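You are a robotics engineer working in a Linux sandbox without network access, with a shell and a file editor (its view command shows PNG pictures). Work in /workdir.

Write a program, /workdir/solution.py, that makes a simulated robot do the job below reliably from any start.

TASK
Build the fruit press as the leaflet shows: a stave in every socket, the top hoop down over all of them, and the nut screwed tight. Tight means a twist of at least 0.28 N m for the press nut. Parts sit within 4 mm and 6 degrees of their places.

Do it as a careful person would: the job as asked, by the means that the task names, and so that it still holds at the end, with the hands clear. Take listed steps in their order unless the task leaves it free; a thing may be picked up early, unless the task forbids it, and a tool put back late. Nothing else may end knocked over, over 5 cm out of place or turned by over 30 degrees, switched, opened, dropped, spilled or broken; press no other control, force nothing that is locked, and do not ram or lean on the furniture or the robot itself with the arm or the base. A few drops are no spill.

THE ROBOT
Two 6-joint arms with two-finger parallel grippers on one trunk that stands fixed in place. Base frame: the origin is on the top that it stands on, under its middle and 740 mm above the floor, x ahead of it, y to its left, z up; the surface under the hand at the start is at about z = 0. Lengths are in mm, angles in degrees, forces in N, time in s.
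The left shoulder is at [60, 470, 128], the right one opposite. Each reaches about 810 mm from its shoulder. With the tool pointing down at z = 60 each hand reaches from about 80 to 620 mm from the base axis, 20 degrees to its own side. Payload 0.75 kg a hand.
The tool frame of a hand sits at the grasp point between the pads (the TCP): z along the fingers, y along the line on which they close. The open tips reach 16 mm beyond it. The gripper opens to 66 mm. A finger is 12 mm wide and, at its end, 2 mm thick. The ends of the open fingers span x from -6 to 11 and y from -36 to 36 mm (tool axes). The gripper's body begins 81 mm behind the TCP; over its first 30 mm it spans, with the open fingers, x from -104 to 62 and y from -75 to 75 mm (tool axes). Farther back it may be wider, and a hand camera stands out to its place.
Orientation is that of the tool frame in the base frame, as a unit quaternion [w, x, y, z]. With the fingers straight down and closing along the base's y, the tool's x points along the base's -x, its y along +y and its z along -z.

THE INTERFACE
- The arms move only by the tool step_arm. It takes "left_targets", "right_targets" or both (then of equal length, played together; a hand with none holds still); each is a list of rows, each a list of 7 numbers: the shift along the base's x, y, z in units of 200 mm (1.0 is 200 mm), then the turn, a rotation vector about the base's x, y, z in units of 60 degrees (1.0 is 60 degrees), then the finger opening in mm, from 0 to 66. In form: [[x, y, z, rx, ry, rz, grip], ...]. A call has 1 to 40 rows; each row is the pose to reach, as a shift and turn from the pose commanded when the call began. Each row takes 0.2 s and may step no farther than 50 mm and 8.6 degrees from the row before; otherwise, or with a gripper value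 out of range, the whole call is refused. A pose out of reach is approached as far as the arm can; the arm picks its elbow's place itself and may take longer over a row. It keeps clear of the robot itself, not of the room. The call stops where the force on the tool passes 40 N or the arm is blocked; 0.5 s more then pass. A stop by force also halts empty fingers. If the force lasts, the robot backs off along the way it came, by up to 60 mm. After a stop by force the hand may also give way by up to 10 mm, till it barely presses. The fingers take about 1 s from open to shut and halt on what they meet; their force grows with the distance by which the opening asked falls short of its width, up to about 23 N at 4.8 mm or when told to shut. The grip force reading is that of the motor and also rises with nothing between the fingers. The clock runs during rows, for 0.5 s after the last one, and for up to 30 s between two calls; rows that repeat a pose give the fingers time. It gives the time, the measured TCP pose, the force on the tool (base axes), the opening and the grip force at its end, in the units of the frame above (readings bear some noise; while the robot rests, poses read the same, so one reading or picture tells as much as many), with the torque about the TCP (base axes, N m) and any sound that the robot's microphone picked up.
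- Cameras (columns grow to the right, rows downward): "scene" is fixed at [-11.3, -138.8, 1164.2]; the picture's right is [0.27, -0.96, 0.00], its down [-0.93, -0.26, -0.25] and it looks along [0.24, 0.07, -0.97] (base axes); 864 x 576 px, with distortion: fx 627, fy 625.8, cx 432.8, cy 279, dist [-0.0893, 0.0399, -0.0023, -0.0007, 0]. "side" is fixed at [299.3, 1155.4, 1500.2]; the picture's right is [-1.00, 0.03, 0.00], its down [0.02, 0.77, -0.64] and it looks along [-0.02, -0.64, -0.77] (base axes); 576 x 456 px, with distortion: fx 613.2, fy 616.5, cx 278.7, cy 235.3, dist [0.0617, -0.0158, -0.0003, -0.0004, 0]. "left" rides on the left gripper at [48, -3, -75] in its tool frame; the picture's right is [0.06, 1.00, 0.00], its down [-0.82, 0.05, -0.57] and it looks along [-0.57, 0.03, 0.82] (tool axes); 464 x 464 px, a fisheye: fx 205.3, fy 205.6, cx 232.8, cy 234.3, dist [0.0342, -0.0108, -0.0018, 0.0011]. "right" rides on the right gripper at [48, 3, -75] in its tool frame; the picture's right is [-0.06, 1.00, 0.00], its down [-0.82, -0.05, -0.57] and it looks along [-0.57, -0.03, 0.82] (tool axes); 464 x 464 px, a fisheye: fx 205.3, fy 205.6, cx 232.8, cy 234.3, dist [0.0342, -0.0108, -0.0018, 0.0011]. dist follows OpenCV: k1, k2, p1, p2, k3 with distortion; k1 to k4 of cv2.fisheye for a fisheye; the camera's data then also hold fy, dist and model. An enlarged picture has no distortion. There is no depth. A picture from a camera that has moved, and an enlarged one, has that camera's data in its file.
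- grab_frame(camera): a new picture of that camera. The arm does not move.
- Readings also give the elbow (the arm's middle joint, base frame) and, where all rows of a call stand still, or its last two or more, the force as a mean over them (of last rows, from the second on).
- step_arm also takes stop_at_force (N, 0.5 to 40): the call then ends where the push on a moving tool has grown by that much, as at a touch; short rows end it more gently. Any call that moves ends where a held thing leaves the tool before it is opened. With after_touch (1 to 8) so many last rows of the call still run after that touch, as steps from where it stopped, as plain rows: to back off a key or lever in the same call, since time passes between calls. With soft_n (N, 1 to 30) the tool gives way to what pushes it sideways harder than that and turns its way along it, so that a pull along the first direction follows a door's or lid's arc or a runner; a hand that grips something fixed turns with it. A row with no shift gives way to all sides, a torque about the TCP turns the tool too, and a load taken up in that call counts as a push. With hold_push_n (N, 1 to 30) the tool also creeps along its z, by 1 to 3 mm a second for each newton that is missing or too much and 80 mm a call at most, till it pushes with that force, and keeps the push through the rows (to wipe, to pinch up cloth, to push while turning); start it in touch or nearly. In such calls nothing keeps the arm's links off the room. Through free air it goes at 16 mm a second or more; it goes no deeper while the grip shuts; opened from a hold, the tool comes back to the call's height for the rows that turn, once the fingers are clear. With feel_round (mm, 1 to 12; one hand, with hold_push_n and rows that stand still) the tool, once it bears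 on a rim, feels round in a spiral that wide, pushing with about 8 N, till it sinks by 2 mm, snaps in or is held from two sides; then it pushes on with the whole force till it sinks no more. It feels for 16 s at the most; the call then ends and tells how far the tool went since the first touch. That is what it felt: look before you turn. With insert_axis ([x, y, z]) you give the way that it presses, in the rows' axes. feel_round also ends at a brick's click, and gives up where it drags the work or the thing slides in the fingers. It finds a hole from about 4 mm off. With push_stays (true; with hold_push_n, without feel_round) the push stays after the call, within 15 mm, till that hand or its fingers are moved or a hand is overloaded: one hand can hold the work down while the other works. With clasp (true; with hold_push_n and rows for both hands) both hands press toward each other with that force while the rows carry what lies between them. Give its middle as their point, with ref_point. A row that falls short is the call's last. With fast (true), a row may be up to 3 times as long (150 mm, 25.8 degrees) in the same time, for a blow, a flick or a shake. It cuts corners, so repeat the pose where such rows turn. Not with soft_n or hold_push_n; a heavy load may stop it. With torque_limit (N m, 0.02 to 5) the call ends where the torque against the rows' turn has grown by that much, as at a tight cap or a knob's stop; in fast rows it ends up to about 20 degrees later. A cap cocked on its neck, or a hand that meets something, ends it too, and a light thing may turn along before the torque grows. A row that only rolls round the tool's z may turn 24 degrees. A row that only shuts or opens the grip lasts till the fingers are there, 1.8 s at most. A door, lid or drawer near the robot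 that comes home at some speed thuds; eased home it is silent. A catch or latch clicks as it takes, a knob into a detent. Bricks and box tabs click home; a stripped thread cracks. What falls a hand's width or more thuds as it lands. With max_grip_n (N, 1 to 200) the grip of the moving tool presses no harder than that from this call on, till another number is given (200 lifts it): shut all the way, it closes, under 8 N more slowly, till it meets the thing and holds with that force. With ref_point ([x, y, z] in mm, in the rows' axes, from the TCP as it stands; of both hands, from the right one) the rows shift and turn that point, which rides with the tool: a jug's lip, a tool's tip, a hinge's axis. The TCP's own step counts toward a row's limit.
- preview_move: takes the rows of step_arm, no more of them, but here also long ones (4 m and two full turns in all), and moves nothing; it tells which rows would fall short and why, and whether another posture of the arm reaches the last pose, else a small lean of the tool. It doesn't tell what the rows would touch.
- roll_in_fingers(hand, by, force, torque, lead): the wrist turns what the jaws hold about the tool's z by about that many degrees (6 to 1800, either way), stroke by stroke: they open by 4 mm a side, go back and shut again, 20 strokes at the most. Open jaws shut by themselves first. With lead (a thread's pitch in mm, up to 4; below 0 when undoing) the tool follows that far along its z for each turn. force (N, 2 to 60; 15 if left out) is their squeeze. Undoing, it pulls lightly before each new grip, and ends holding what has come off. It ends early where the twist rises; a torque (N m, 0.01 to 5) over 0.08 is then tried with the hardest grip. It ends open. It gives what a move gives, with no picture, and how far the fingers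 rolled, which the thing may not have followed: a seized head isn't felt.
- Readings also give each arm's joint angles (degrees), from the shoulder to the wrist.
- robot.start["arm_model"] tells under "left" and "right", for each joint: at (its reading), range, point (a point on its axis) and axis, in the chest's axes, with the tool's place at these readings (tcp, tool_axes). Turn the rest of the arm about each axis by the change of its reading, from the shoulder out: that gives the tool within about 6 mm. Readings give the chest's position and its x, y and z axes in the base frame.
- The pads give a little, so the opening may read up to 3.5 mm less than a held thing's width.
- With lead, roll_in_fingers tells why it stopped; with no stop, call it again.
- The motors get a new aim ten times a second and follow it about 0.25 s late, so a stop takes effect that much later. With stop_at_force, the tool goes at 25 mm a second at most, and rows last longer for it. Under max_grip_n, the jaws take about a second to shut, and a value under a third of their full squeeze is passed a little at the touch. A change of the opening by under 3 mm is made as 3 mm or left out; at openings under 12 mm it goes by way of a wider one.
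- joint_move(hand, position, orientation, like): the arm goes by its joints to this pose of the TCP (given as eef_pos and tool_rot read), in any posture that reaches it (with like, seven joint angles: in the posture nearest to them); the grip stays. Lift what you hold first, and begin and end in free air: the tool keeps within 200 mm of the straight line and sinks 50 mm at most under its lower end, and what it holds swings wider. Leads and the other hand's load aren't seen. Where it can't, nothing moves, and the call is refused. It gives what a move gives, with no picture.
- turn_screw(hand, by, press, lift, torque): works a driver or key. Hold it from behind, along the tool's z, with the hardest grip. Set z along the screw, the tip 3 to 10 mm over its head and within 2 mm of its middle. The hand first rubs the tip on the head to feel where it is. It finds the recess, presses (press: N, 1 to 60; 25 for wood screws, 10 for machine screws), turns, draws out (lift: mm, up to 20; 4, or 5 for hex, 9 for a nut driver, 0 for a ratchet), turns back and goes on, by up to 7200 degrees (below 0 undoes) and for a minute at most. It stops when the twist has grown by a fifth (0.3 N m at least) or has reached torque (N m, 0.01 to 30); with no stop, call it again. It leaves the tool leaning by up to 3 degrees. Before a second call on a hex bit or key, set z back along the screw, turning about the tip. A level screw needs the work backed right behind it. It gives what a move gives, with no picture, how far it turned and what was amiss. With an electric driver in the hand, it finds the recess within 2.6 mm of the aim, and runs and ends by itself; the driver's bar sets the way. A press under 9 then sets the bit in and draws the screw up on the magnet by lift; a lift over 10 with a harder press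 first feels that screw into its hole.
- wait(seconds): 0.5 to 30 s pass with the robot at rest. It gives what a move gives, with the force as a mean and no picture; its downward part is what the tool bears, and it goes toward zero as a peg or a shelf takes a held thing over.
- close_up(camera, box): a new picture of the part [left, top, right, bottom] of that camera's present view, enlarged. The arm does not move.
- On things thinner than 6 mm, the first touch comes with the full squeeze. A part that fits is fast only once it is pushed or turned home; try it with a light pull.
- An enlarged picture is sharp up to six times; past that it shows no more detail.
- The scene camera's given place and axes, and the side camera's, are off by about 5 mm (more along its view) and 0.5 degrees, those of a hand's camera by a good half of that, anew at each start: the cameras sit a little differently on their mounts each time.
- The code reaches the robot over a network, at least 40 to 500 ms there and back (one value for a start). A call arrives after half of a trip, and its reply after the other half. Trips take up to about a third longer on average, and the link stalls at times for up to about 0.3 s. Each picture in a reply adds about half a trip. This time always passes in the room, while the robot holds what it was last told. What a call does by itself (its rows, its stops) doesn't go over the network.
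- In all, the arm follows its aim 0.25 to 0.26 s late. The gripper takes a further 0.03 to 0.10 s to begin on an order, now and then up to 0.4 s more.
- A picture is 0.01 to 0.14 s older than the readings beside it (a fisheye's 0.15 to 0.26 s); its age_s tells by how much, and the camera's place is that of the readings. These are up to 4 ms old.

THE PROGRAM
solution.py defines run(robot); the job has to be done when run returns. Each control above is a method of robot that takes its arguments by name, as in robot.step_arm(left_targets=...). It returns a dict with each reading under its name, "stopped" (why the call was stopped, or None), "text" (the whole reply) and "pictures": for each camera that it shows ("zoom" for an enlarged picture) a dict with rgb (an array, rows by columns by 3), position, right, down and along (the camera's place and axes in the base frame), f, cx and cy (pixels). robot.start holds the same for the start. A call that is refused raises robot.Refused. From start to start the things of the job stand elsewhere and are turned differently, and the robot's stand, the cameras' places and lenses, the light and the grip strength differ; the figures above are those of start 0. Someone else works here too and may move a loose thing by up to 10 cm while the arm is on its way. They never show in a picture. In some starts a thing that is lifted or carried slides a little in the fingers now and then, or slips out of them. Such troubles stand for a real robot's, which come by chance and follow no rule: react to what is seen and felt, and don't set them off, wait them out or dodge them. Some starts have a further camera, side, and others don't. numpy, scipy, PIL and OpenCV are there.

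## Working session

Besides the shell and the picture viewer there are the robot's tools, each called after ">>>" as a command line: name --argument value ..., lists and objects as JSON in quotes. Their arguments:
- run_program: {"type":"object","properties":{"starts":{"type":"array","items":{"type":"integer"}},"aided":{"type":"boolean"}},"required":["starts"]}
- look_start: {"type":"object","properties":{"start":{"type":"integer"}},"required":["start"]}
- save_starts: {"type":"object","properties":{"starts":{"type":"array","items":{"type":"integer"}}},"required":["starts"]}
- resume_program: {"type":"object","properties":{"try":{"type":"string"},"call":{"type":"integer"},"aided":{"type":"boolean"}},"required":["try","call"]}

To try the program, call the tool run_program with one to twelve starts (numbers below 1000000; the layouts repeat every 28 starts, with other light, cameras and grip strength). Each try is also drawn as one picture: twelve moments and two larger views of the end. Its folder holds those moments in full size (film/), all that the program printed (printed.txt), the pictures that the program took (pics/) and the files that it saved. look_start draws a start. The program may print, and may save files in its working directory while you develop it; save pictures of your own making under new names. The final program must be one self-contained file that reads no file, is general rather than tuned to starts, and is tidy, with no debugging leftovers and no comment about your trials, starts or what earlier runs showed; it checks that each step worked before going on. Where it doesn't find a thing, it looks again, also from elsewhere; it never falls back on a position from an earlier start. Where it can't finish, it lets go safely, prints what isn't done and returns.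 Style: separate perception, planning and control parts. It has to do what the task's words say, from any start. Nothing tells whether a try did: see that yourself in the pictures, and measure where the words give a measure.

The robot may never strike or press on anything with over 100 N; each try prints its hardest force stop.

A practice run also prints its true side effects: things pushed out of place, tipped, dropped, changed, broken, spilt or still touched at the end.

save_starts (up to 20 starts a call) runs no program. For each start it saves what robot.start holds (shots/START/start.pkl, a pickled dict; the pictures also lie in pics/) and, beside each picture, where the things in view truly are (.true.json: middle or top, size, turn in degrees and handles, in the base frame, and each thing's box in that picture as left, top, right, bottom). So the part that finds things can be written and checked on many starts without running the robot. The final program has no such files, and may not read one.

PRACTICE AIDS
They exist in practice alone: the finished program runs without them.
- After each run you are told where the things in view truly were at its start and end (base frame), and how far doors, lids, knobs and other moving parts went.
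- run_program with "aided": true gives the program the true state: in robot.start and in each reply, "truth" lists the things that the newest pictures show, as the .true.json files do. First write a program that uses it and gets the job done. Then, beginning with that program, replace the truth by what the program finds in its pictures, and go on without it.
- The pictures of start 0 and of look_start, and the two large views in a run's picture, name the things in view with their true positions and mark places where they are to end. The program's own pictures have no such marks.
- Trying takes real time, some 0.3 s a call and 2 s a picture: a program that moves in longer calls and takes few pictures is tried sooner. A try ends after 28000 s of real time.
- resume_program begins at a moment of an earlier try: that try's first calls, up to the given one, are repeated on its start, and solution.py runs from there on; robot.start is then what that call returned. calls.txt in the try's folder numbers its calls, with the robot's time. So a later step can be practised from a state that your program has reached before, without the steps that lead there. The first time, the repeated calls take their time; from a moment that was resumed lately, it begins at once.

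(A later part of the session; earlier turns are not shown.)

View /workdir/runs/025_start34/film.png

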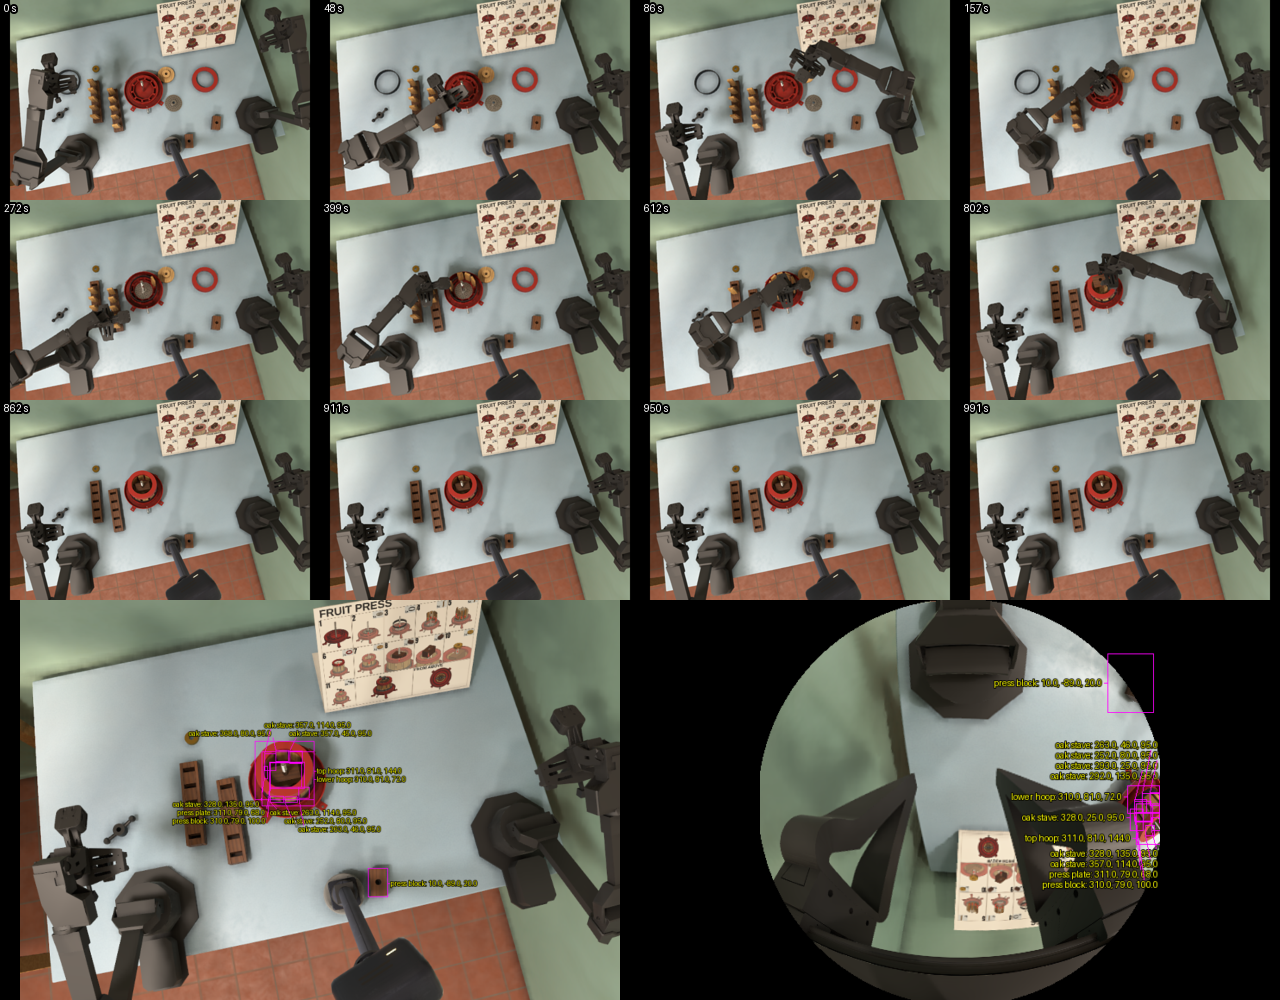

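```bash
cd /workdir; wc -l src/*.py; cat src/50_planning.py
```

```text
    30 src/00_head.py
   265 src/10_geometry.py
   166 src/20_parts.py
   136 src/30_kinematics.py
   175 src/40_camera.py
   204 src/42_search.py
   151 src/44_rummage.py
   153 src/50_planning.py
   482 src/52_moves.py
   190 src/60_control.py
   234 src/65_rig.py
   330 src/70_job.py
  2516 total
# =============================================================================
# Planning: free ways for an arm
# =============================================================================

def skin(solid, spacing):
    """Points spread over a solid's surface."""
    if isinstance(solid, Tube):
        levels = np.linspace(solid.bottom, solid.top, int((solid.top - solid.bottom) / spacing) + 2)
        return np.concatenate([circle(radius, z, int(6.3 * radius / spacing) + 6)
                               for radius in (solid.inner, solid.outer) if radius for z in levels])
    points = []
    for triangle in solid.corners[ConvexHull(solid.corners).simplices]:
        n = int(norm(triangle - np.roll(triangle, 1, 0)).max() / spacing) + 1
        points.append(np.array([(i, j, n - i - j) for i in range(n + 1) for j in range(n + 1 - i)]) / n @ triangle)
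    points = np.concatenate(points)
    return points[np.unique(np.round(points / (0.6 * spacing)), axis=0, return_index=True)[1]]


HAND_BODY = Shape(box((-21, 21), (-77, 77), (-99, -74)), box((-34, 36), (-26, 26), (-135, -85)),
                  box((-22, 22), (-26, 26), (-215, -135)), box((25, 67), (-11, 11), (-92, -69)),
                  Hull([(x, y, z) for y in (-23, 23) for x, z in ((-53, -114), (-98, -92), (-109, -115), (-65, -137), (-34, -125))]))
PAD = np.array([3.4, 0.0, 11.0])
BODY_SKIN = np.concatenate([skin(solid, 11) for solid in HAND_BODY.solids])
FINGER_SKIN = np.concatenate([skin(solid, 4.5) for solid in finger_shape(1).solids])


def hand_skin(opening):
    return np.r_[FINGER_SKIN + np.outer(np.sign(FINGER_SKIN[:, 1]), (0, (opening - 1) / 2, 0)), BODY_SKIN]


@functools.cache
def part_skin(kind):
    return np.concatenate([skin(solid, 8) for solid in kind.shape.solids])


@functools.cache
def footprint(kind):
    """The room on the table that a thing keeps from others."""
    points = (circle(101, 0, 24) if kind is PRESS else part_skin(kind))[:, :2]
    heights = -15, kind.shape.corners[:, 2].max() + 15
    return Shape(Hull([(*point, z) for point in points[ConvexHull(points).vertices] for z in heights]))


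def limb(a, b, radius):
    """A rod from a to b, as a (shape, pose) pair."""
    z = unit(b - a)
    x = unit(np.cross(z, (0.31, 0.9, 0.3)))
    return Shape(Tube(0, radius, -0.6 * radius, norm(b - a) + 0.6 * radius)), pose(a, np.stack([x, np.cross(z, x), z], 1))


def arm_solids(arm, q, opening):
    elbow, tool = arm.linkage.frames(q)[0], arm.calibration.tool(q)
    return [limb(arm.linkage.shoulder, elbow, 55), limb(elbow, carry(tool, UP * -WRIST_TO_TCP), 50),
            (HAND_BODY, tool), (finger_shape(opening), tool)]


def way_off(T):
    """The direction in which the fingers of a tool at T slide off what lies between them: up, unless they close aslant."""
    return unit(UP - T[:3, 1] * T[2, 1]) if T[2, 2] < -0.3 else -T[:3, 2]


def fixtures(shoulders):
    """The camera mast and the feet of the arms."""
    mast = [(Shape(Tube(0, 49, 0, 58), Tube(0, 38, 58, 95)), np.eye(4)), limb(UP * 80, np.array([-180, 0, 680]), 21)]
    foot = Shape(Tube(0, 106, 0, 9), Tube(0, 66, 0, 80), Tube(0, 52, 80, 150), box((-190, 0), (-55, 55), (0, 60)))
    return mast + [(foot, upright(*shoulder[:2])) for shoulder in shoulders]


def clearance(points, obstacles, radius=0.0):
    """How far balls round the points stay from the (shape, pose) pairs, up to 40 mm.  They may come right down to the table."""
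    least = min(40.0 + radius, points[:, 2].min() + 8)
    for shape, T in obstacles:
        middle, size = shape.bounds
        near = points[norm(points - carry(T, middle)) < size + max(least, 0)]
        if len(near):
            least = min(least, shape.gap(carry(inverse(T), near)).min())
    return least - radius


def arm_clearance(arm, q, points, obstacles):
    """The clearance of the forearm and of points that ride with the tool."""
    T = arm.calibration.tool(q)
    forearm = np.linspace(arm.linkage.frames(q)[0], carry(T, UP * -WRIST_TO_TCP), 20)
    return min(clearance(carry(T, points), obstacles), clearance(forearm, obstacles, 35))


def leaning(arm, T, pivot, least=0):
    """The posture for the tool pose, with the hand leant back about the pivot as far as the reach asks."""
    axis = unit(np.cross(T[:3, 3] - arm.linkage.shoulder, UP))
    for lean in range(least, 70, 2):
        q = arm.calibration.joints(nudged(T, np.r_[axis * lean, 0, 0, 0], pivot))
        if arm.linkage.room(q) > (4 if lean else 1):
            return q, lean
    raise Setback("a pose is out of reach")


def column(arm, q, height, point):
    """Postures from q on that lift a point of the tool straight up, slowly at first, as far as the arm can."""
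    T = arm.calibration.tool(q)
    postures, risen, lean = [q], 0.0, 0
    while risen < height:
        risen = min(height, risen + np.clip(0.5 * risen, 5, 25))
        try:
            q, lean = leaning(arm, shifted(T, UP * risen), carry(T, point) + UP * risen, lean)
        except Setback:
            break
        postures.append(q)
    return postures


def swing(arm, start, goal):
    """Postures between two others, with all joints speeding up and slowing down together."""
    count = int(1.3 * len(arm.linkage.rows_between(start, goal))) + 2
    speeds = np.minimum(np.minimum(np.arange(count), np.arange(count)[::-1]) + 0.7, 2.5)
    return list(start + np.outer(np.cumsum(speeds) / speeds.sum(), goal - start))


def route(arm, goal, points, point, obstacles):
    """The lowest free way to a posture: up, across and down.

    The points, in the tool's frame, cover the hand and what it holds.
    """
    def room(postures):
        return min(arm_clearance(arm, q, points, obstacles) for q in postures)

    ends = arm.q, goal
    lowest = [carry(arm.calibration.tool(q), points)[:, 2].min() for q in ends]
    snug = min(3.0, room(ends) - 1.5)
    ways = []
    for level in (65, 105, 140, 175, 215, 250, 290):
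        up, down = [column(arm, q, level - low, point) for q, low in zip(ends, lowest)]
        across = swing(arm, up[-1], down[-1])
        ways.append((min(room(across) - 20, room(up + down) - snug), room(across), up[1:] + across + down[-2::-1]))
        if ways[-1][0] > 0:
            return ways[-1][2]
    _, gap, way = max(ways, key=lambda way: min(way[1], 25) + way[0])
    if gap < 3:
        raise Setback("there is no free way")
    return way


def overlook(arm, point, tilt=0, roll=0, side=0):
    """The posture in which the fingers point at a place from 200 mm higher up."""
    R = (about_z(heading(point - arm.linkage.shoulder)) @ turn((side, 0, 0)) @ about_y(-tilt) @ about_z(roll)
         @ FINGERS_DOWN)
    return leaning(arm, pose(point + R[:, 2] * 200 / R[2, 2], R), point)[0]


def spanner(arm, nut, height, roll=0.0):
    """The posture with the fingers' ends astride the nut's axis, at a height over its underside."""
    point = nut[:3, 3] + UP * height
    R = about_z(heading(point - arm.linkage.shoulder)) @ FINGERS_DOWN
    return np.r_[leaning(arm, pose(point - R @ (0, 0, 6), R), point)[0][:5], roll]
```

```bash
cd /workdir; cat src/52_moves.py
```

```text
# =============================================================================
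# Planning: what stands where, and which arm takes it how
# =============================================================================

RELAY_COST = 10.0
WORK_AREA = (110, 600), (-480, 481)
SAFE_AREA = (20, 590), (-520, 520)
MEETING_POINTS = (260, 0, 400), (360, 0, 400)


class Grasp:
    """A way to hold a part, width thick there, with the opening to come with.

    The pads meet at the point, with the tool turned by R in the part's frame.
    """

    def __init__(self, point, R, width, gape, cost):
        self.tool = pose(np.asarray(point, float) - R @ PAD, R)
        self.width, self.gape, self.release, self.cost = width, gape, min(width + 8, gape), cost


def grasps(point, width, gape, sides, tilts):
    """Grasps from above that close along the given headings.  With a positive tilt the hand leans back to its camera's side."""
    return [Grasp(point, about_z(side - 90) @ about_y(-tilt) @ FINGERS_DOWN, width, gape, abs(tilt - 5) / (12 if tilt >= 0 else 8))
            for side in sides for tilt in tilts]


def pinches(point, axis, width, angles, short=0.0, cost=3.0, slack=16.0):
    """Grasps that close along an axis, coming from these angles round it and stopping a little short of the point."""
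    frame = {"x": about_z(-90), "y": np.eye(3), "z": turn((90, 0, 0)) @ about_y(90)}[axis]
    tools = [frame @ about_y(angle) @ about_z(roll) @ FINGERS_DOWN for angle in angles for roll in (0, 180)]
    return [Grasp(point - R[:, 2] * short, R, width, min(width + slack, 66), cost) for R in tools]


GRASPS = {
    STRAINER: grasps((0, 0, 10.5), 28, 56, [90], (-20, 0, 10, 20, 30)),
    LOWER_HOOP: grasps((67, 0, 12), 3.2, 28, [0, 180], (0, 10, 20, 30, 40)),
    STAVE: grasps((0, 0, STAVE_LENGTH - 11), 10, 26, [0], (-50, -20, -10, 0, 10, 20, 30, 40, 50))
    + grasps((0, 0, STAVE_LENGTH - 7), 28, 44, [90], (20, 35))
    + grasps((2, 0, STAVE_LENGTH - 11), 28, 46, [90], (-60, -50))
    + grasps((-2, 0, STAVE_LENGTH - 11), 28, 46, [90], (50, 60)),
    TOP_HOOP: grasps((58.4, 0, 10), 20, 46, [0, 180], (0, 10, 20, 30, 40)),
    PLATE: grasps((0, 0, 20), 42, 66, [90], (-20, 0, 10, 20, 30)),
    BLOCK: grasps((0, 0, 31), 40, 66, [90], range(-40, 41, 10)),
    WASHER: grasps((0, 0, 6.5), 38, 62, [90], (-30, -15, 0, 10, 20, 30)),
    NUT: grasps((0, 0, 13), 32, 60, [90], range(-30, 31, 10)) + grasps((0, 0, 13), 32, 60, [60, 120], (-20, 0, 20)),
}
QUARTER_ROUND, HALF_ROUND, ASLANT = range(0, 91, 15), range(0, 181, 15), range(-60, 61, 20)
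PINCHES = {
    STRAINER: pinches((0, 0, 10), "y", 28, (0, 15, 30, 45), 1) + pinches((38, 0, 1.5), "z", 3, ASLANT)
    + pinches((25, 0, 0), "x", 42, (170, 180, 190), 1, cost=5, slack=9),
    LOWER_HOOP: pinches((67, 0, 12), "x", 3.2, range(-45, 46, 15), slack=22) + pinches((67, 0, 10), "z", 20, ASLANT, -2),
    STAVE: [grasp for z, cost in ((55, 3), (78, 3.5), (101, 4)) for axis, width in (("x", 10), ("y", 28))
            for grasp in pinches((0, 0, z), axis, width, QUARTER_ROUND, 1.5, cost)],
    TOP_HOOP: pinches((58.4, 0, 9.5), "x", 20, (-35, -18, 0, 18, 35, 145, 162, 180, 198, 215), slack=24)
    + pinches((60, 0, 9.5), "z", 19, ASLANT),
    PLATE: pinches((0, 0, 19), "y", 42, (0, 15, 30, 45), 1, slack=24) + pinches((36, 0, 6), "z", 12, ASLANT)
    + pinches((24.5, 0, 0), "x", 40, (170, 180, 190), 0.5, cost=5, slack=9),
    BLOCK: pinches((0, 0, 19.5), "y", 40, QUARTER_ROUND, 8, slack=22) + pinches((0, 0, 19.5), "z", 39, QUARTER_ROUND, 10, slack=22),
    WASHER: pinches((0, 0, 4.5), "y", 38, QUARTER_ROUND, 1.5) + pinches((12, 0, 4.5), "z", 9, [0]),
    NUT: pinches((0, 0, 11), "y", 32, HALF_ROUND, 5, slack=24) + pinches((0, 0, 11), "z", 22, (60, 90, 120), 8),
}


class Thing:
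    """A thing with its pose, if that is known, and the seat that it is at, if any."""

    def __init__(self, kind, seat=None):
        self.kind, self.seat = kind, seat
        self.pose = self.last_pose = None
        self.fitted = self.handled = False

    @property
    def is_astray(self):
        """Whether it has fallen over, or onto something."""
        return not self.seat and not (is_upright(self.pose) and self.pose[2, 3] < 12)


class Seat:
    """A place for a part on the press or a rack, or else on the table.  From the height entry on, its way down is guided."""

    def __init__(self, kind, base, offset, entry=0.0):
        self.kind, self.base, self.offset = kind, base, offset
        self.depth = entry - offset[2, 3]
        self.on_spindle = entry == SPINDLE_TOP
        self.period = 0 if kind is NUT or not base else kind.period

    @property
    def pose(self):
        return self.base.pose @ self.offset if self.base else self.offset

    @property
    def poses(self):
        """The poses in which a part may be left here."""
        if self.base or is_upright(self.offset):
            return turned(self.pose, self.period)
        return [nudged(T, (0, 0, yaw, 0, 0, 0), self.kind.middle(T))
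                for T in turned(self.offset, self.kind.period or 360) for yaw in (0, 180)]

    def misfit(self, T):
        """How far a pose is off this seat: above 1 it does not sit properly."""
        off = inverse(self.pose) @ T
        yaw = wrap(yaw_of(off), self.period) if self.period else 0
        side = norm(self.kind.middle(off)[:2])
        return max(side / 4, off[2, 3] / 4.5, lean_of(off) / (4.5 if self.kind is STAVE else 3), abs(yaw) / 3.5)

    def holds(self, T):
        """Whether a part at this pose has passed the entry."""
        off = inverse(self.pose) @ T
        return norm(off[:2, 3]) < 5 and -15 < off[2, 3] < max(self.depth - 5, 4) and lean_of(off) < 15


def leaflet_steps(press):
    """The seats, step by step."""
    def seat(kind, z, entry=SPINDLE_TOP, yaw=0.0, radius=0.0):
        return Seat(kind, press, upright(0, 0, z, yaw) @ upright(radius, 0), entry)

    staves = [seat(STAVE, FLOOR, SOCKET_TOP + 2, 36 * k, STAVE_CIRCLE) for k in range(-2, 8)]
    return [[seat(STRAINER, FLOOR)], [seat(LOWER_HOOP, 62, COLLAR_TOP + 1)], staves[:5], staves[5:],
            [seat(TOP_HOOP, 134.5, FLOOR + STAVE_LENGTH)], [seat(PLATE, 55)], [seat(BLOCK, 80, yaw=90)], [seat(BLOCK, 119)],
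            [seat(WASHER, 158)], [seat(NUT, THREAD_START)]]


class World:
    """What is known of the things on the table."""

    def __init__(self, arms):
        self.arms = arms
        self.fixed = fixtures([arm.linkage.shoulder for arm in arms])
        self.things = [Thing(kind) for kind in STOCK]
        self.press = self.things[0]
        self.steps = leaflet_steps(self.press)
        self.seats = [seat for step in self.steps for seat in step]
        self.mishaps = collections.Counter()

    def other(self, arm):
        return self.arms[arm is self.arms[0]]

    def place(self, thing, T):
        """Notes where a thing stands.  A rack that is newly found brings its staves."""
        if thing.kind is RACK:
            thing.kind = EMPTY_RACK
            for x in RACK_SLOTS:
                self.seats.append(Seat(STAVE, thing, upright(x, 0, RACK_FLOOR), RACK_TOP))
                self.things.append(Thing(STAVE, self.seats[-1]))
        elif thing.kind is EMPTY_RACK and thing.pose is None:
            T = max(turned(T, 180), key=lambda U: U[:3, 0] @ thing.last_pose[:3, 0])
        for rider in self.riders(thing):
            rider.pose = T @ (rider.seat.offset if rider.pose is None else inverse(thing.pose) @ rider.pose)
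        thing.pose = T

    def place_fallen(self, thing, T):
        """Notes where a part has come to rest: in a seat, or else on top of what bears it."""
        T = thing.kind.righted(T)
        thing.seat = next((seat for seat in self.vacant(thing.kind) if seat.holds(T)), None)
        points, obstacles = carry(T, part_skin(thing.kind)), self.obstacles(thing)
        rise = next((rise for rise in range(9) if thing.seat or clearance(points + UP * rise, obstacles) > -1), 0)
        thing.pose = shifted(T, UP * rise)

    def lose(self, thing):
        """Forgets where a thing is, along with what it carries."""
        for other in [thing, *self.riders(thing)]:
            other.last_pose, other.pose = other.pose, None
        thing.seat = None

    def riders(self, base):
        return [thing for thing in self.things if thing.seat and thing.seat.base is base]

    def missing(self, *kinds):
        return [thing for thing in self.things if thing.pose is None and not thing.seat and thing.kind in kinds]

    def outline(self, thing):
        """The shape by which a thing shows in a picture, and what may hide it."""
        staves = [rider for rider in self.riders(thing) if rider.kind is STAVE and (rider.fitted or thing is not self.press)]
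        if thing.kind is EMPTY_RACK:
            shape = rack_shape(tuple(stave.seat.offset[0, 3] for stave in staves))
        elif staves:
            shape = press_shape(tuple(yaw_of(stave.seat.offset) for stave in staves))
        else:
            shape = thing.kind.shape
        return shape, self.obstacles(thing, *staves)

    def known(self, *without):
        return [thing for thing in self.things if thing.pose is not None and thing not in without]

    def standing(self, *without):
        return [(thing.kind.shape, thing.pose) for thing in self.known(*without)]

    def obstacles(self, *without):
        return self.fixed + self.standing(*without)

    def has_room(self, kind, T):
        """Whether a thing could stand there beside those that are known."""
        taken = [(footprint(thing.kind), thing.pose) for thing in self.known() if is_upright(thing.pose)]
        return clearance(carry(T, np.r_[thinned(part_skin(kind), 200), [UP]]), self.fixed + taken) > -8

    def could_lie(self, kind, T):
        """Whether a lost part could be at this pose: borne by something, and not sunk into it."""
        points, obstacles = carry(T, part_skin(kind)), self.obstacles()
        gaps = np.min([shape.gap(carry(inverse(U) @ T, kind.shape.core)) for shape, U in obstacles], axis=0)
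        is_borne = -12 < points[:, 2].min() and min(points[:, 2].min(), clearance(points, obstacles)) < 12
        return is_borne and np.median(gaps) > -1.5

    def is_blocked(self, seat, *without):
        """Whether a fallen part lies in the way down to a seat."""
        way = [carry(seat.pose, part_skin(seat.kind)) + UP * rise for rise in np.arange(0, max(seat.depth, 0) + 30, 5)]
        strays = [(thing.kind.shape, thing.pose) for thing in self.known(*without) if thing.is_astray]
        return clearance(np.concatenate(way), strays) < 1

    def occupant(self, seat):
        return next((thing for thing in self.things if thing.seat is seat), None)

    def filled(self, seat):
        return any(thing.seat is seat and thing.fitted for thing in self.things)

    def vacant(self, kind):
        return [seat for seat in self.seats if seat.kind is kind and seat.base.pose is not None and not self.occupant(seat)]


class Stance:
    """One way to have a part in the hand at some place: its pose, turned as suits the arm, and how far short the hand stops."""

    def __init__(self, cost=np.inf, T=None, drop=0.0):
        self.cost, self.pose, self.drop = cost, T, drop


def strain(arm, T):
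    """How awkward a tool pose is for the arm.  A sharply bent elbow brings the hand up against the shoulder."""
    q = arm.calibration.joints(T) if T[2, 2] < -0.3 or T[2, 3] > 300 else None
    room = arm.linkage.room(q)
    return np.inf if room < 3 else 20 / room + max(0, q[2] - 152) / 2 + (q[3] / 50) ** 2 + (q[5] / 100) ** 2


def best_stance(arm, poses, G, rise, opening, obstacles, drops=(0,), checks=(0,)):
    """The easiest stance with the tool at G in a part at one of the poses, from which it can go straight up by rise.

    The hand has to be clear there, and so far off it as the checks tell.
    """
    strains = [strain(arm, T @ G) for T in poses]
    strains = [max(low, strain(arm, shifted(T @ G, UP * rise))) if low < np.inf else low for low, T in zip(strains, poses)]
    points, best = hand_skin(opening), Stance()
    for i in np.argsort(strains):
        for drop in drops:
            if strains[i] + drop / 25 >= best.cost:
                break
            T = shifted(poses[i] @ G, UP * drop)
            postures = [arm.calibration.joints(shifted(T, way_off(T) * distance)) for distance in checks]
            gap = min(0 if q is None else arm_clearance(arm, q, points, obstacles) for q in postures)
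            cost = strains[i] + drop / 25 + max(0, 7 - gap) ** 2 / 8
            if gap > 1.5 and cost < best.cost:
                best = Stance(cost, poses[i], drop)
    return best


def takings(world, thing, T, choice=GRASPS):
    """For each arm and grasp with which a part can be taken from the pose T, the stance to do it in."""
    obstacles, poses, checks = world.obstacles(thing), thing.kind.alike(T), (0,) if is_upright(T) else (0, 20, 45)
    stances = {(arm, grasp): best_stance(arm, poses, grasp.tool, 35, grasp.gape, obstacles, checks=checks)
               for arm in world.arms for grasp in choice[thing.kind]}
    return {way: stance for way, stance in stances.items() if stance.cost < np.inf}


def ease(world, thing, T):
    """What it costs at the least to take a part from the pose T in a way in which it can be fitted."""
    return min([np.inf] + [stance.cost for stance in takings(world, thing, T).values()])


def leaving(arm, seat, G, opening, obstacles, poses=None):
    """The stance in which to leave a part at a seat.  Along a guide it may slide the last of the way by itself."""
    drops = np.arange(0, max(min(seat.depth - 9, 75), 5) + 1, 6 if seat.depth > 30 else 2.5) if seat.base else (0,)
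    return best_stance(arm, poses or seat.poses, G, max(35, seat.depth + 10), opening, obstacles, drops)


def leavings(world, seat, *without):
    """A function that gives, for an arm and a grasp, the stance in which to leave a part at a seat."""
    obstacles = world.obstacles(world.occupant(seat), *without)
    if world.is_blocked(seat, *without):
        return lambda arm, grasp: Stance()
    return functools.cache(lambda arm, grasp: leaving(arm, seat, grasp.tool, grasp.release, obstacles))


def way_out(world, arm):
    """The level shift that brings the load out from under what overhangs it."""
    def room(shift):
        return min(clearance(points + shift + UP * 6, obstacles), 5)

    points, obstacles = np.r_[carry(arm.load_pose, part_skin(arm.load.kind)), carry(arm.tool, hand_skin(arm.width))], world.obstacles()
    shifts, snug = np.concatenate([np.zeros((1, 3))] + [circle(length, 0) for length in (12, 24, 36, 48)]), room(0) - 2
    return next(shift for shift in sorted(shifts, key=lambda shift: norm(shift) / 12 - room(shift))
                if all(room(shift * share) > snug for share in (0.2, 0.4, 0.6, 0.8)))


def best_overlook(world, kind, T):
    """The arm and posture from which a thing at the pose T shows best."""
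    point, obstacles, options = kind.middle(T), world.obstacles(), []
    for arm, tilt, roll, side in itertools.product(world.arms, (0, 25), (0, 80, -80), (0, 20, -20)):
        with contextlib.suppress(Setback):
            q = overlook(arm, point, tilt, roll, side)
            if arm_clearance(arm, q, hand_skin(66), obstacles) > 15:
                shown = len(visible_edges(arm.outlook(arm.calibration.tool(q)), kind.shape, T, obstacles)[0])
                options.append((shown - 5 * strain(arm, arm.calibration.tool(q)) - abs(side) / 2, arm, q))
    if not options:
        raise Setback(f"no hand can get over the {kind.name}")
    return max(options, key=lambda option: option[0])[1:]


def vantage(world, arm, T):
    """The tool pose near T from which the press and the top of its spindle show best past the hand and its load."""
    def worth(U):
        view, top = arm.outlook(U), carry(world.press.pose, circle(9, SPINDLE_TOP))
        clear = (view.shows(view.pixels(top), 15) & ~view.hidden(top)).mean()
        return len(visible_edges(view, PRESS.shape, world.press.pose, world.standing(world.press))[0]) + 600 * clear

    ahead = unit(T[:3, 0] * (1, 1, 0))
    shifts = [-ahead * a + np.cross(ahead, UP) * b for a in (0, 25, 40, 55) for b in (-50, -25, 0, 25, 50)]
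    return shifted(T, max(shifts, key=lambda shift: worth(shifted(T, shift)) - 3 * norm(shift)))


class Move:
    """The cheapest way to carry a thing to a seat with one arm and one grasp."""

    def __init__(self, world, thing, seat, takes, leaves):
        self.thing, self.seat, self.cost = thing, seat, np.inf
        costs = {way: take.cost + way[1].cost + 2 * world.mishaps[way] for way, take in takes.items()}
        for way in sorted(costs, key=costs.get):
            if costs[way] < self.cost and costs[way] + leaves(*way).cost < self.cost:
                self.arm, self.grasp = way
                self.cost, self.take, self.leave = costs[way] + leaves(*way).cost, takes[way], leaves(*way)


def table_seats(world, thing, R, arms):
    """Free places on the table for a part that is turned by R; those that these arms reach best."""
    kind, obstacles = thing.kind, world.obstacles(thing)
    radius, middle = kind.shape.bounds[1], R @ kind.shape.bounds[0]
    offset = np.r_[-middle[:2], -(part_skin(kind) @ R[2]).min()]
    probe = np.r_[circle(radius, 12, 24), circle(radius / 2, 12)]
    spots = sorted(table_grid(*WORK_AREA, 30).reshape(-1, 3),
                   key=lambda spot: sum(abs(norm((spot - arm.linkage.shoulder)[:2]) - 380) ** 3 for arm in arms))
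    free = (spot for spot in spots if clearance(spot + probe, obstacles) > 19.9)
    return [Seat(kind, None, upright(*spot, yaw) @ pose(offset, R))
            for spot in itertools.islice(free, 0, 12, 2) for yaw in range(0, 1 if is_upright(R) else 180, 36)]


def relay(world, thing, seat, takes, leaves):
    """The first of the cheapest two moves that bring a thing to a seat by way of another place, and their cost."""
    ends = [min(takes, key=lambda way: takes[way].cost), min(itertools.product(world.arms, GRASPS[thing.kind]), key=lambda way: leaves(*way).cost)]
    options = [(None, np.inf)]
    for station in world.vacant(STAVE) if thing.kind is STAVE else table_seats(world, thing, np.eye(3), [arm for arm, _ in ends]):
        first = Move(world, thing, station, takes, leavings(world, station, thing))
        if station is not seat and first.cost < np.inf:
            second = Move(world, thing, seat, takings(world, thing, first.leave.pose), leaves)
            options.append((first, first.cost + second.cost + RELAY_COST / 2))
    return min(options, key=lambda option: option[1])


def rescue(world, thing):
    """The move that lays a fallen part on the bare table, if possible so that it is then easy to take, and its cost."""
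    takes, best = takings(world, thing, thing.pose, PINCHES), (None, np.inf)
    for (rank, R), arm in itertools.product(enumerate(thing.kind.rests), world.arms):
        own = {way: take for way, take in takes.items() if way[0] is arm}
        for station in table_seats(world, thing, R, [arm]) if own else ():
            move = Move(world, thing, station, own, leavings(world, station, thing))
            if move.cost + RELAY_COST * (0.5 + rank) < best[1] and norm((station.pose - thing.pose)[:3, 3]) > 60:
                onward = min(ease(world, thing, move.leave.pose), 3 * RELAY_COST)
                best = min(best, (move, move.cost + RELAY_COST * (0.5 + rank) + onward), key=lambda option: option[1])
    passed = [(swap, swap.cost + RELAY_COST * 1.5) for swap in swaps(world, thing, takes)] if len(thing.kind.flips) == 1 else []
    return min([best] + passed, key=lambda option: option[1])


class Swap:
    """A move that takes a part and passes it to the other hand, which holds it from its top."""

    def __init__(self, cost, thing, way, take):
        self.cost, self.thing, self.take = cost, thing, take
        self.arm, self.grasp = way


def meeting(world, giver, kind, G, width):
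    """How a part that is held with the tool at G is best passed on: the cost, the giver's posture, the other's grasp and stance."""
    taker = world.other(giver)
    facing = heading(taker.linkage.shoulder - giver.linkage.shoulder)
    poses = [pose(point, about_z(facing + yaw) @ about_y(90 + pitch) @ about_z(spin))
             for point in MEETING_POINTS for yaw in (-25, 0, 25) for pitch in (-25, 0, 25) for spin in range(0, 360, 30)]
    strains = {i: strain(giver, T @ G) for i, T in enumerate(poses)}
    best = np.inf, None, None, None
    for i in sorted(strains, key=strains.get)[:40]:
        if strains[i] >= best[0]:
            break
        q = giver.calibration.joints(poses[i] @ G)
        obstacles = world.obstacles() + arm_solids(giver, q, width + 10)
        for grasp in GRASPS[kind]:
            stance = best_stance(taker, turned(poses[i], kind.period or 30), grasp.tool, 0, grasp.gape, obstacles, checks=(0, 30))
            if strains[i] + grasp.cost + stance.cost < best[0]:
                best = strains[i] + grasp.cost + stance.cost, q, grasp, stance
    return best


def swaps(world, thing, takes):
    costs = {way: take.cost + way[1].cost + 2 * world.mishaps[way] for way, take in takes.items()}
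    for arm, grasp in sorted(costs, key=costs.get)[:6]:
        if meeting(world, arm, thing.kind, grasp.tool, grasp.width)[0] < np.inf:
            yield Swap(costs[arm, grasp], thing, (arm, grasp), takes[arm, grasp])
            return


class Shove:
    """A push with shut fingers: the tool starts at G in the thing's frame and goes by the shift."""

    def __init__(self, cost, arm, thing, G, shift):
        self.cost, self.arm, self.thing, self.G, self.shift = cost, arm, thing, G, shift


def shoves(world, thing):
    """The pushes that bring a part from where it cannot be taken to where it can."""
    obstacles, body = world.obstacles(thing), carry(thing.pose, part_skin(thing.kind))
    middle, snug = body.mean(0), min(4.0, clearance(body, obstacles)) - 1
    tools = [about_z(aside) @ about_y(-28) @ about_z(roll) @ FINGERS_DOWN
             for aside in (-55, -30, 0, 30, 55) for roll in range(0, 360, 30)]
    height = max(5.0, body[:, 2].max() / 3)
    long_side = heading(np.linalg.eigh(np.cov(body[:, :2].T))[1][:, 1])
    yaws = [yaw for yaw in range(0, 360, 15) if not thing.kind.period or abs(wrap(yaw, 90)) < 20]
    for yaw, length in itertools.product(yaws, (55, 85)):
        line = upright(*middle[:2], 0, long_side + yaw)
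        shift, points = line[:3, 0] * length, carry(inverse(line), body)
        met = points[(np.abs(points[:, 1]) < 6) & (points[:, 2] > 4), 0]
        if (not len(met) or not all(low < value < high for value, (low, high) in zip(middle + shift, SAFE_AREA))
                or min(clearance(body + shift * share, obstacles) for share in (0.25, 0.5, 0.75, 1)) < snug):
            continue
        onward = ease(world, thing, shifted(thing.pose, shift))
        shift = line[:3, 0] * (length + 12)
        for arm, R in itertools.product(world.arms, tools) if onward < RELAY_COST else ():
            G = pose(np.array([met.min() - 12, 0, height]) - R @ (PAD[0], 0, 16), R)
            cost = onward + length / 100 + best_stance(arm, [line], G, 35, 0, world.obstacles()).cost
            for share in (0.5, 1) if cost < np.inf else ():
                cost += best_stance(arm, [shifted(line, shift * share)], G, 35, 0, obstacles).cost
            if cost < np.inf:
                yield Shove(cost, arm, thing, inverse(thing.pose) @ line @ G, shift)


def loose(world, seats):
    """The parts that could fill these seats, by groups: what sits badly in one of them or has fallen goes first."""
    things = [thing for thing in world.known() if thing.kind is seats[0].kind and not thing.fitted]
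    misfits = [thing for thing in things if thing.seat in seats]
    groups = [[thing] for thing in things if thing.is_astray] + [[thing for thing in things if not thing.is_astray]]
    return [misfits] if misfits else [group for group in groups if group]


def direct_move(world, seat, takes, leaves):
    return min((Move(world, thing, seat, takes[thing], leaves) for thing in takes), key=lambda move: move.cost)


def hardest(world, seats):
    """The seat to fill next: the hardest, while there is most choice of parts and of places to hand them over."""
    takes = {thing: takings(world, thing, thing.pose) for group in loose(world, seats) for thing in group if len(seats) > 1}
    return max(seats, key=lambda seat: direct_move(world, seat, takes, leavings(world, seat)).cost) if takes else seats[0]


def moves_toward(world, seat, things):
    """Moves that bring one of the things to the seat or else make that possible, each with its cost in all."""
    takes = {thing: takings(world, thing, thing.pose) for thing in things}
    leaves = leavings(world, seat, *[thing for thing in things if thing.is_astray])
    move = direct_move(world, seat, takes, leaves)
    options = [(move, move.cost)]
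    if move.cost > RELAY_COST:
        thing = min(takes, key=lambda thing: min([np.inf] + [take.cost + way[1].cost for way, take in takes[thing].items()]))
        if takes[thing]:
            options.append(relay(world, thing, seat, takes[thing], leaves))
        if thing.is_astray and min(cost for _, cost in options) > 2.5 * RELAY_COST:
            options.append(rescue(world, thing))
    return options


def next_move(world, seat):
    """What to do next toward filling the seat.  A part is shoved only if none can be taken."""
    groups = loose(world, [seat])
    unseated = [thing for group in groups for thing in group if not thing.seat]
    for options in itertools.chain((moves_toward(world, seat, group) for group in groups),
                                   ([(shove, shove.cost) for shove in shoves(world, thing)] for thing in unseated)):
        move, cost = min(options, key=lambda option: option[1], default=(None, np.inf))
        if cost < np.inf:
            return move
    raise Impasse(f"no arm can bring a {seat.kind.name} to its place" if groups else f"no {seat.kind.name} is to be seen")
```

```bash
cd /workdir; cat src/70_job.py
```

```text
# =============================================================================
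# Control: taking and leaving parts
# =============================================================================

class Handler(Finder):
    """Carries out moves, and checks each part of them."""

    def close_in(self, arm, thing, G):
        """Brings the tool from 50 mm off to the pose G in a thing's frame, measuring the thing on the way."""
        planned = thing.pose @ G
        self.locate(arm, thing, 3 if thing.is_astray else 1.5 if thing.handled else 0.5, 2.5 if thing.seat else 8)
        if differs(planned, thing.pose @ G, 12, 18):
            raise Setback(f"the {thing.kind.name} has moved")
        arm.slide(shifted(thing.pose @ G, way_off(planned) * 22), 14, rest=0)
        arm.slide(shifted(thing.pose @ G, way_off(planned) * 2), 7)
        self.locate(arm, thing, 1 if thing.is_astray else 0.5, 1.5, 1.5)
        if differs(arm.tool, thing.pose @ G, 8, 10):
            raise Setback(f"the fingers did not get to the {thing.kind.name}")
        arm.trim(thing.pose @ G, PAD, 1.4, 1.5, 2)

    def approach(self, arm, thing, G, opening):
        """Brings the tool down to the pose G in a thing's frame."""
        self.hover(arm, shifted(thing.pose @ G, way_off(thing.pose @ G) * 50), PAD)
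        arm.grip(opening)
        if thing.seat and thing.seat.base.kind is EMPTY_RACK:
            planned = thing.pose
            self.locate(arm, thing.seat.base, 0.5, 8)
            if differs(planned, thing.pose, 10, 28):
                raise Setback("the rack has moved")
        self.close_in(arm, thing, G)

    def shove(self, shove):
        arm = shove.arm
        self.approach(arm, shove.thing, shove.G, 0)
        self.world.lose(shove.thing)
        arm.slide(shifted(arm.tool, shove.shift), 4, free=False)
        arm.slide(shifted(arm.tool, UP * 15 - unit(shove.shift) * 8), free=False)
        arm.slide(shifted(arm.tool, UP * 35))

    def grab(self, arm, thing, grasp, turn_over):
        """Shuts the fingers on a part, and takes it for the arm's load."""
        arm.grasp, arm.in_hand = grasp, inverse(arm.tool) @ thing.pose @ turn_over
        arm.in_hand[1, 3] -= carry(arm.in_hand, carry(grasp.tool, PAD))[1]
        arm.grip(0)
        thing.handled = True
        if not arm.is_holding:
            arm.grip(grasp.gape)
            raise Setback(f"the {thing.kind.name} was missed")
        self.world.lose(thing)
        arm.load = thing

    def take(self, move):
        arm, thing, is_loose = move.arm, move.thing, not move.thing.seat
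        turn_over = inverse(thing.pose) @ move.take.pose
        self.approach(arm, thing, turn_over @ move.grasp.tool, move.grasp.gape)
        self.grab(arm, thing, move.grasp, turn_over)
        if is_loose and (shift := way_out(self.world, arm)).any():
            arm.slide(shifted(arm.tool, shift + UP * 4), 5, free=False)
        arm.slide(shifted(arm.tool, UP * 32), 6)
        self.see_load(arm)

    def pass_on(self, giver):
        """Passes the load to the other hand, which takes it from its top."""
        thing, taker = giver.load, self.world.other(giver)
        cost, q, grasp, stance = meeting(self.world, giver, thing.kind, inverse(giver.in_hand), giver.width)
        if cost == np.inf:
            raise Setback(f"the hands cannot meet at the {thing.kind.name}")
        turn_over = inverse(giver.calibration.tool(q) @ giver.in_hand) @ stance.pose
        taker.grip(grasp.gape)
        self.travel(giver, q)
        self.see_load(giver)
        T = giver.load_pose @ turn_over @ grasp.tool
        self.go(taker, leaning(taker, shifted(T, way_off(T) * 50), T[:3, 3])[0])
        try:
            thing.pose = giver.load_pose
            self.close_in(taker, thing, turn_over @ grasp.tool)
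            self.grab(taker, thing, grasp, turn_over)
            giver.load = None
            giver.grip(giver.grasp.release)
            giver.slide(shifted(giver.tool, -20 * giver.tool[:3, 2]), 5, free=False)
        finally:
            thing.pose = None
            for arm in (giver, taker):
                arm.slide(shifted(arm.tool, -40 * arm.tool[:3, 2]), 8, free=False)
        self.see_load(taker)

    def stance_as_held(self, arm, seat, T):
        """The stance for leaving the load at the pose T of a seat, as it now sits in the fingers."""
        stance = leaving(arm, seat, inverse(arm.in_hand), arm.grasp.release, self.world.obstacles(), [T])
        if stance.cost == np.inf:
            raise Setback(f"the {seat.kind.name} has slid in the fingers")
        return stance

    @staticmethod
    def peck(arm, seat, T):
        """Lines the load up just over its entry and lowers it by the shoulder alone, which keeps it in line."""
        entry, point = T[2, 3] + seat.depth, arm.in_hand[:3, 3]
        q = arm.calibration.joints(arm.tool_for(T, entry))
        if q is None:
            raise Setback("a pose is out of reach")
        way = arm.linkage.jacobian(q, carry(arm.linkage.tool(q), point))[3:, 1]
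        down = np.eye(6)[1] / -way[2]
        ready = arm.calibration.tool(q - 6.5 * down)
        arm.slide(ready, free=False)
        arm.trim(ready, point, 0.4 if seat.on_spindle else 0.7, 3, 1.2, unit(way))
        depth = arm.load_pose[2, 3] - max(entry - 11, T[2, 3])
        arm.follow([arm.q + down * depth * share for share in (0.25, 0.5, 0.75, 1)], free=False)
        return seat.depth < 8 or arm.load_pose[2, 3] < entry - 5

    def insert(self, arm, seat, stance):
        """Gets the load past the seat's entry, trying round the place where that is seen.  Gives the stance as it is then."""
        turn_over = inverse(seat.pose) @ stance.pose
        entry = seat.pose[2, 3] + seat.depth
        for ring in np.array([1, -1, 1.6]) * (1.3 if seat.on_spindle else 2.0):
            if seat.on_spindle:
                above = vantage(self.world, arm, arm.tool_for(seat.pose @ turn_over, entry + 26))
            else:
                above = arm.tool_for(seat.pose @ turn_over, entry + (30 if seat.kind is STAVE else 20))
            self.hover(arm, above, arm.in_hand[:3, 3])
            self.see_load(arm)
            if seat.base is not self.world.press:
                self.locate(arm, seat.base, 0.5, 4)
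            elif not self.see_press(arm):
                raise Setback("the press is not seen")
            stance = Stance(stance.cost, seat.pose @ turn_over, stance.drop)
            arm.slide(arm.tool_for(stance.pose, entry + (24 if seat.kind is STAVE else 16)), 15)
            for offset in [np.zeros(3), *circle(ring, 0, 3)]:
                if differs(arm.grasp.tool, inverse(arm.in_hand), 4, 4):
                    stance = self.stance_as_held(arm, seat, stance.pose)
                if self.peck(arm, seat, shifted(stance.pose, offset)):
                    return stance
                arm.slide(shifted(arm.tool, UP * 10), free=False)
                self.see_load(arm)
        raise Setback(f"the {seat.kind.name} does not go in")

    def release(self, arm, T, seat=None):
        """Opens the fingers, takes the part to be at the pose T and lifts the hand off it."""
        thing, arm.load = arm.load, None
        thing.pose, thing.seat = T, seat
        arm.grip(arm.grasp.release)
        arm.slide(shifted(arm.tool, way_off(arm.tool) * 24), 6)

    def leave(self, arm, seat, stance):
        """Leaves the load at a seat and sees how it sits."""
        thing = arm.load
        if seat.base:
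            stance = self.insert(arm, seat, stance)
        else:
            self.hover(arm, arm.tool_for(stance.pose, stance.pose[2, 3] + 25), arm.in_hand[:3, 3])
        height = stance.pose[2, 3] + (stance.drop or (-1.5 if seat.base else -3))
        arm.slide(arm.tool_for(stance.pose, height), 8, free=False)
        if not arm.is_holding:
            raise Setback(f"the {thing.kind.name} has slipped out of the fingers")
        if seat.base and arm.load_pose[2, 3] > height + 12:
            raise Setback(f"the {thing.kind.name} sticks on its way down")
        self.release(arm, stance.pose, seat if seat.base else None)
        self.locate(arm, thing, 1.5, 1.5 if seat.base else 4, 5)

    def put_down(self, arm):
        """Frees the hand of its load: in a rack if it can, else on the table, else where it is."""
        thing, world = arm.load, self.world
        arm.grip(0)
        thing.last_pose, place = arm.load_pose, arm.load_pose[:3, 3]
        seats = [seat for seat in world.vacant(STAVE) if thing.kind is STAVE and seat.base is not world.press]
        seats = sorted(itertools.filterfalse(world.is_blocked, seats), key=lambda seat: norm(seat.pose[:3, 3] - place))[:4]
        for R in (*thing.kind.rests, arm.load_pose[:3, :3]):
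            seats += table_seats(world, thing, R, [arm])
        for seat in seats:
            if not arm.load or not arm.is_holding:
                break
            stance = leaving(arm, seat, inverse(arm.in_hand), arm.grasp.release, world.obstacles())
            if stance.cost < np.inf:
                with contextlib.suppress(*TROUBLES):
                    self.leave(arm, seat, stance)
        if arm.load:
            thing.last_pose, arm.load = arm.load_pose, None
            arm.grip(arm.grasp.release)

    def free_hands(self):
        for arm in self.arms:
            if arm.load:
                self.put_down(arm)


# =============================================================================
# Control: the job
# =============================================================================

TIGHT = 0.7


class Builder(Handler):
    """Works through the leaflet's steps."""

    def __init__(self, robot):
        super().__init__(robot)
        self.doubts, self.is_tight = [], False

    def inspect(self, seat):
        """Looks from above at a part that is at a seat, to see whether it sits properly."""
        thing, arm = self.world.occupant(seat), self.nearest(seat.pose[:3, 3])
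        self.travel(arm, overlook(arm, seat.pose[:3, 3] * (1, 1, 0) + UP * 45, 10))
        arm.grip(66)
        self.see_press(arm)
        self.locate(arm, thing, 1.5, 2, 5)
        thing.fitted = seat.misfit(thing.pose) < 1

    def advance(self, seat):
        """Takes the next step toward filling a seat."""
        world = self.world
        self.find(world.missing(seat.kind, *((RACK, EMPTY_RACK) if seat.kind is STAVE else ())))
        if world.occupant(seat):
            self.inspect(seat)
            if world.filled(seat):
                return
        move = next_move(world, seat)
        if isinstance(move, Shove):
            return self.shove(move)
        try:
            self.take(move)
            if isinstance(move, Swap):
                self.pass_on(move.arm)
                return self.free_hands()
            self.leave(move.arm, move.seat, move.leave)
        except Setback:
            if move.arm.load or move.thing.pose is not None:
                world.mishaps[move.arm, move.grasp] += 1
            raise
        move.thing.fitted = move.seat is seat and seat.misfit(move.thing.pose) < 1

    def persist(self, action, is_done, tries):
        """Repeats an action till it has done its work.  After a setback it frees the hands and looks the table over."""
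        while tries > 0:
            tries -= 1
            try:
                action()
            except TROUBLES as setback:
                print(f"Setback: {setback}")
                tries -= 4 * isinstance(setback, Impasse)
                self.free_hands()
                with contextlib.suppress(*TROUBLES):
                    self.review()
            if is_done():
                return True
        return False

    def fill(self, seat):
        """Fills a seat.  A part that is in but won't sit quite properly is left so, and noted."""
        if not self.persist(lambda: self.advance(seat), lambda: self.world.filled(seat), 14):
            thing = self.world.occupant(seat)
            if not thing or not seat.holds(thing.pose):
                raise Setback(f"the {seat.kind.name} could not be fitted")
            thing.fitted = True
            self.doubts.append(f"a {seat.kind.name} does not seem to sit properly")

    def see_nut(self, arm, nut):
        starts = [nut.pose @ upright(0, 0, 0, yaw) for yaw in (0, 25, -25, 50, -50, 75, -75)]
        T = self.see(arm, NUT.shape, starts, (2, 2, 6, 2, 2, 2), [(PRESS.shape, self.world.press.pose)])
        if T is None:
            raise Setback("the press nut is not seen on the spindle")
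        nut.pose = flat(T, T[2, 3])

    def stroke(self, arm, nut):
        """Turns the nut by half a turn, with the open fingers against its wings.  True if it resists."""
        across = heading(arm.calibration.tool(spanner(arm, nut.pose, 42))[:3, 1])
        roll = wrap(across - yaw_of(nut.pose) - 35, 180) - 35
        arm.follow([spanner(arm, nut.pose, 42, roll)])
        arm.follow([spanner(arm, nut.pose, height, roll) for height in (34, 26, 19, 13)])
        resists = False
        if not arm.roll(110 - arm.q[5], torque_limit=0.15):
            for _ in range(16):
                resists = arm.twist > TIGHT
                if resists or not arm.roll(2.0):
                    break
        nut.pose = upright(*nut.pose[:3, 3], heading(arm.tool[:3, 1]) - 32)
        arm.roll(arm.q[5] - arm.command[5] - 12)
        arm.follow([spanner(arm, nut.pose, height, arm.q[5]) for height in (19, 26, 34, 42)])
        return resists

    def tighten(self):
        """Screws the nut down till its twist rises, and sees that it has come down on the washer."""
        nut = self.world.occupant(self.world.steps[-1][0])
        arm = self.nearest(nut.pose[:3, 3])
        self.travel(arm, spanner(arm, nut.pose, 42))
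        arm.grip(42)
        self.see_press(arm)
        self.see_nut(arm, nut)
        for _ in range(20):
            resists = self.stroke(arm, nut)
            self.see_nut(arm, nut)
            if resists:
                self.is_tight = nut.pose[2, 3] < NUT_SEAT + 5
                return

    def survey(self):
        self.find(self.world.missing(*STOCK))
        if self.world.press.pose is None:
            raise Setback("the press is not to be seen")
        for arm in self.arms:
            self.calibrate(arm)

    def build(self):
        if not self.persist(self.survey, lambda: all(arm.calibration.is_made for arm in self.arms), 3):
            raise Setback("the arms could not take their bearings")
        for step in self.world.steps:
            while seats := [seat for seat in step if not self.world.filled(seat)]:
                self.fill(hardest(self.world, seats))
        self.persist(self.tighten, lambda: self.is_tight, 4)

    def withdraw(self):
        """Leaves both hands empty and clear of the work."""
        self.free_hands()
        for arm in self.arms * 2:
            with contextlib.suppress(Setback):
                self.park(arm)

    def undone(self):
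        vacant = [f"a {seat.kind.name} is not fitted" for step in self.world.steps for seat in step if not self.world.filled(seat)]
        return vacant + self.doubts + ([] if self.is_tight else ["the press nut is not tight"])


def run(robot):
    builder = Builder(robot)
    try:
        builder.build()
    except TROUBLES as setback:
        print(f"Stopped: {setback}")
    finally:
        builder.withdraw()
    print("\n".join(f"Not done: {item}" for item in builder.undone()) or "The press is built and its nut is tight.")
```

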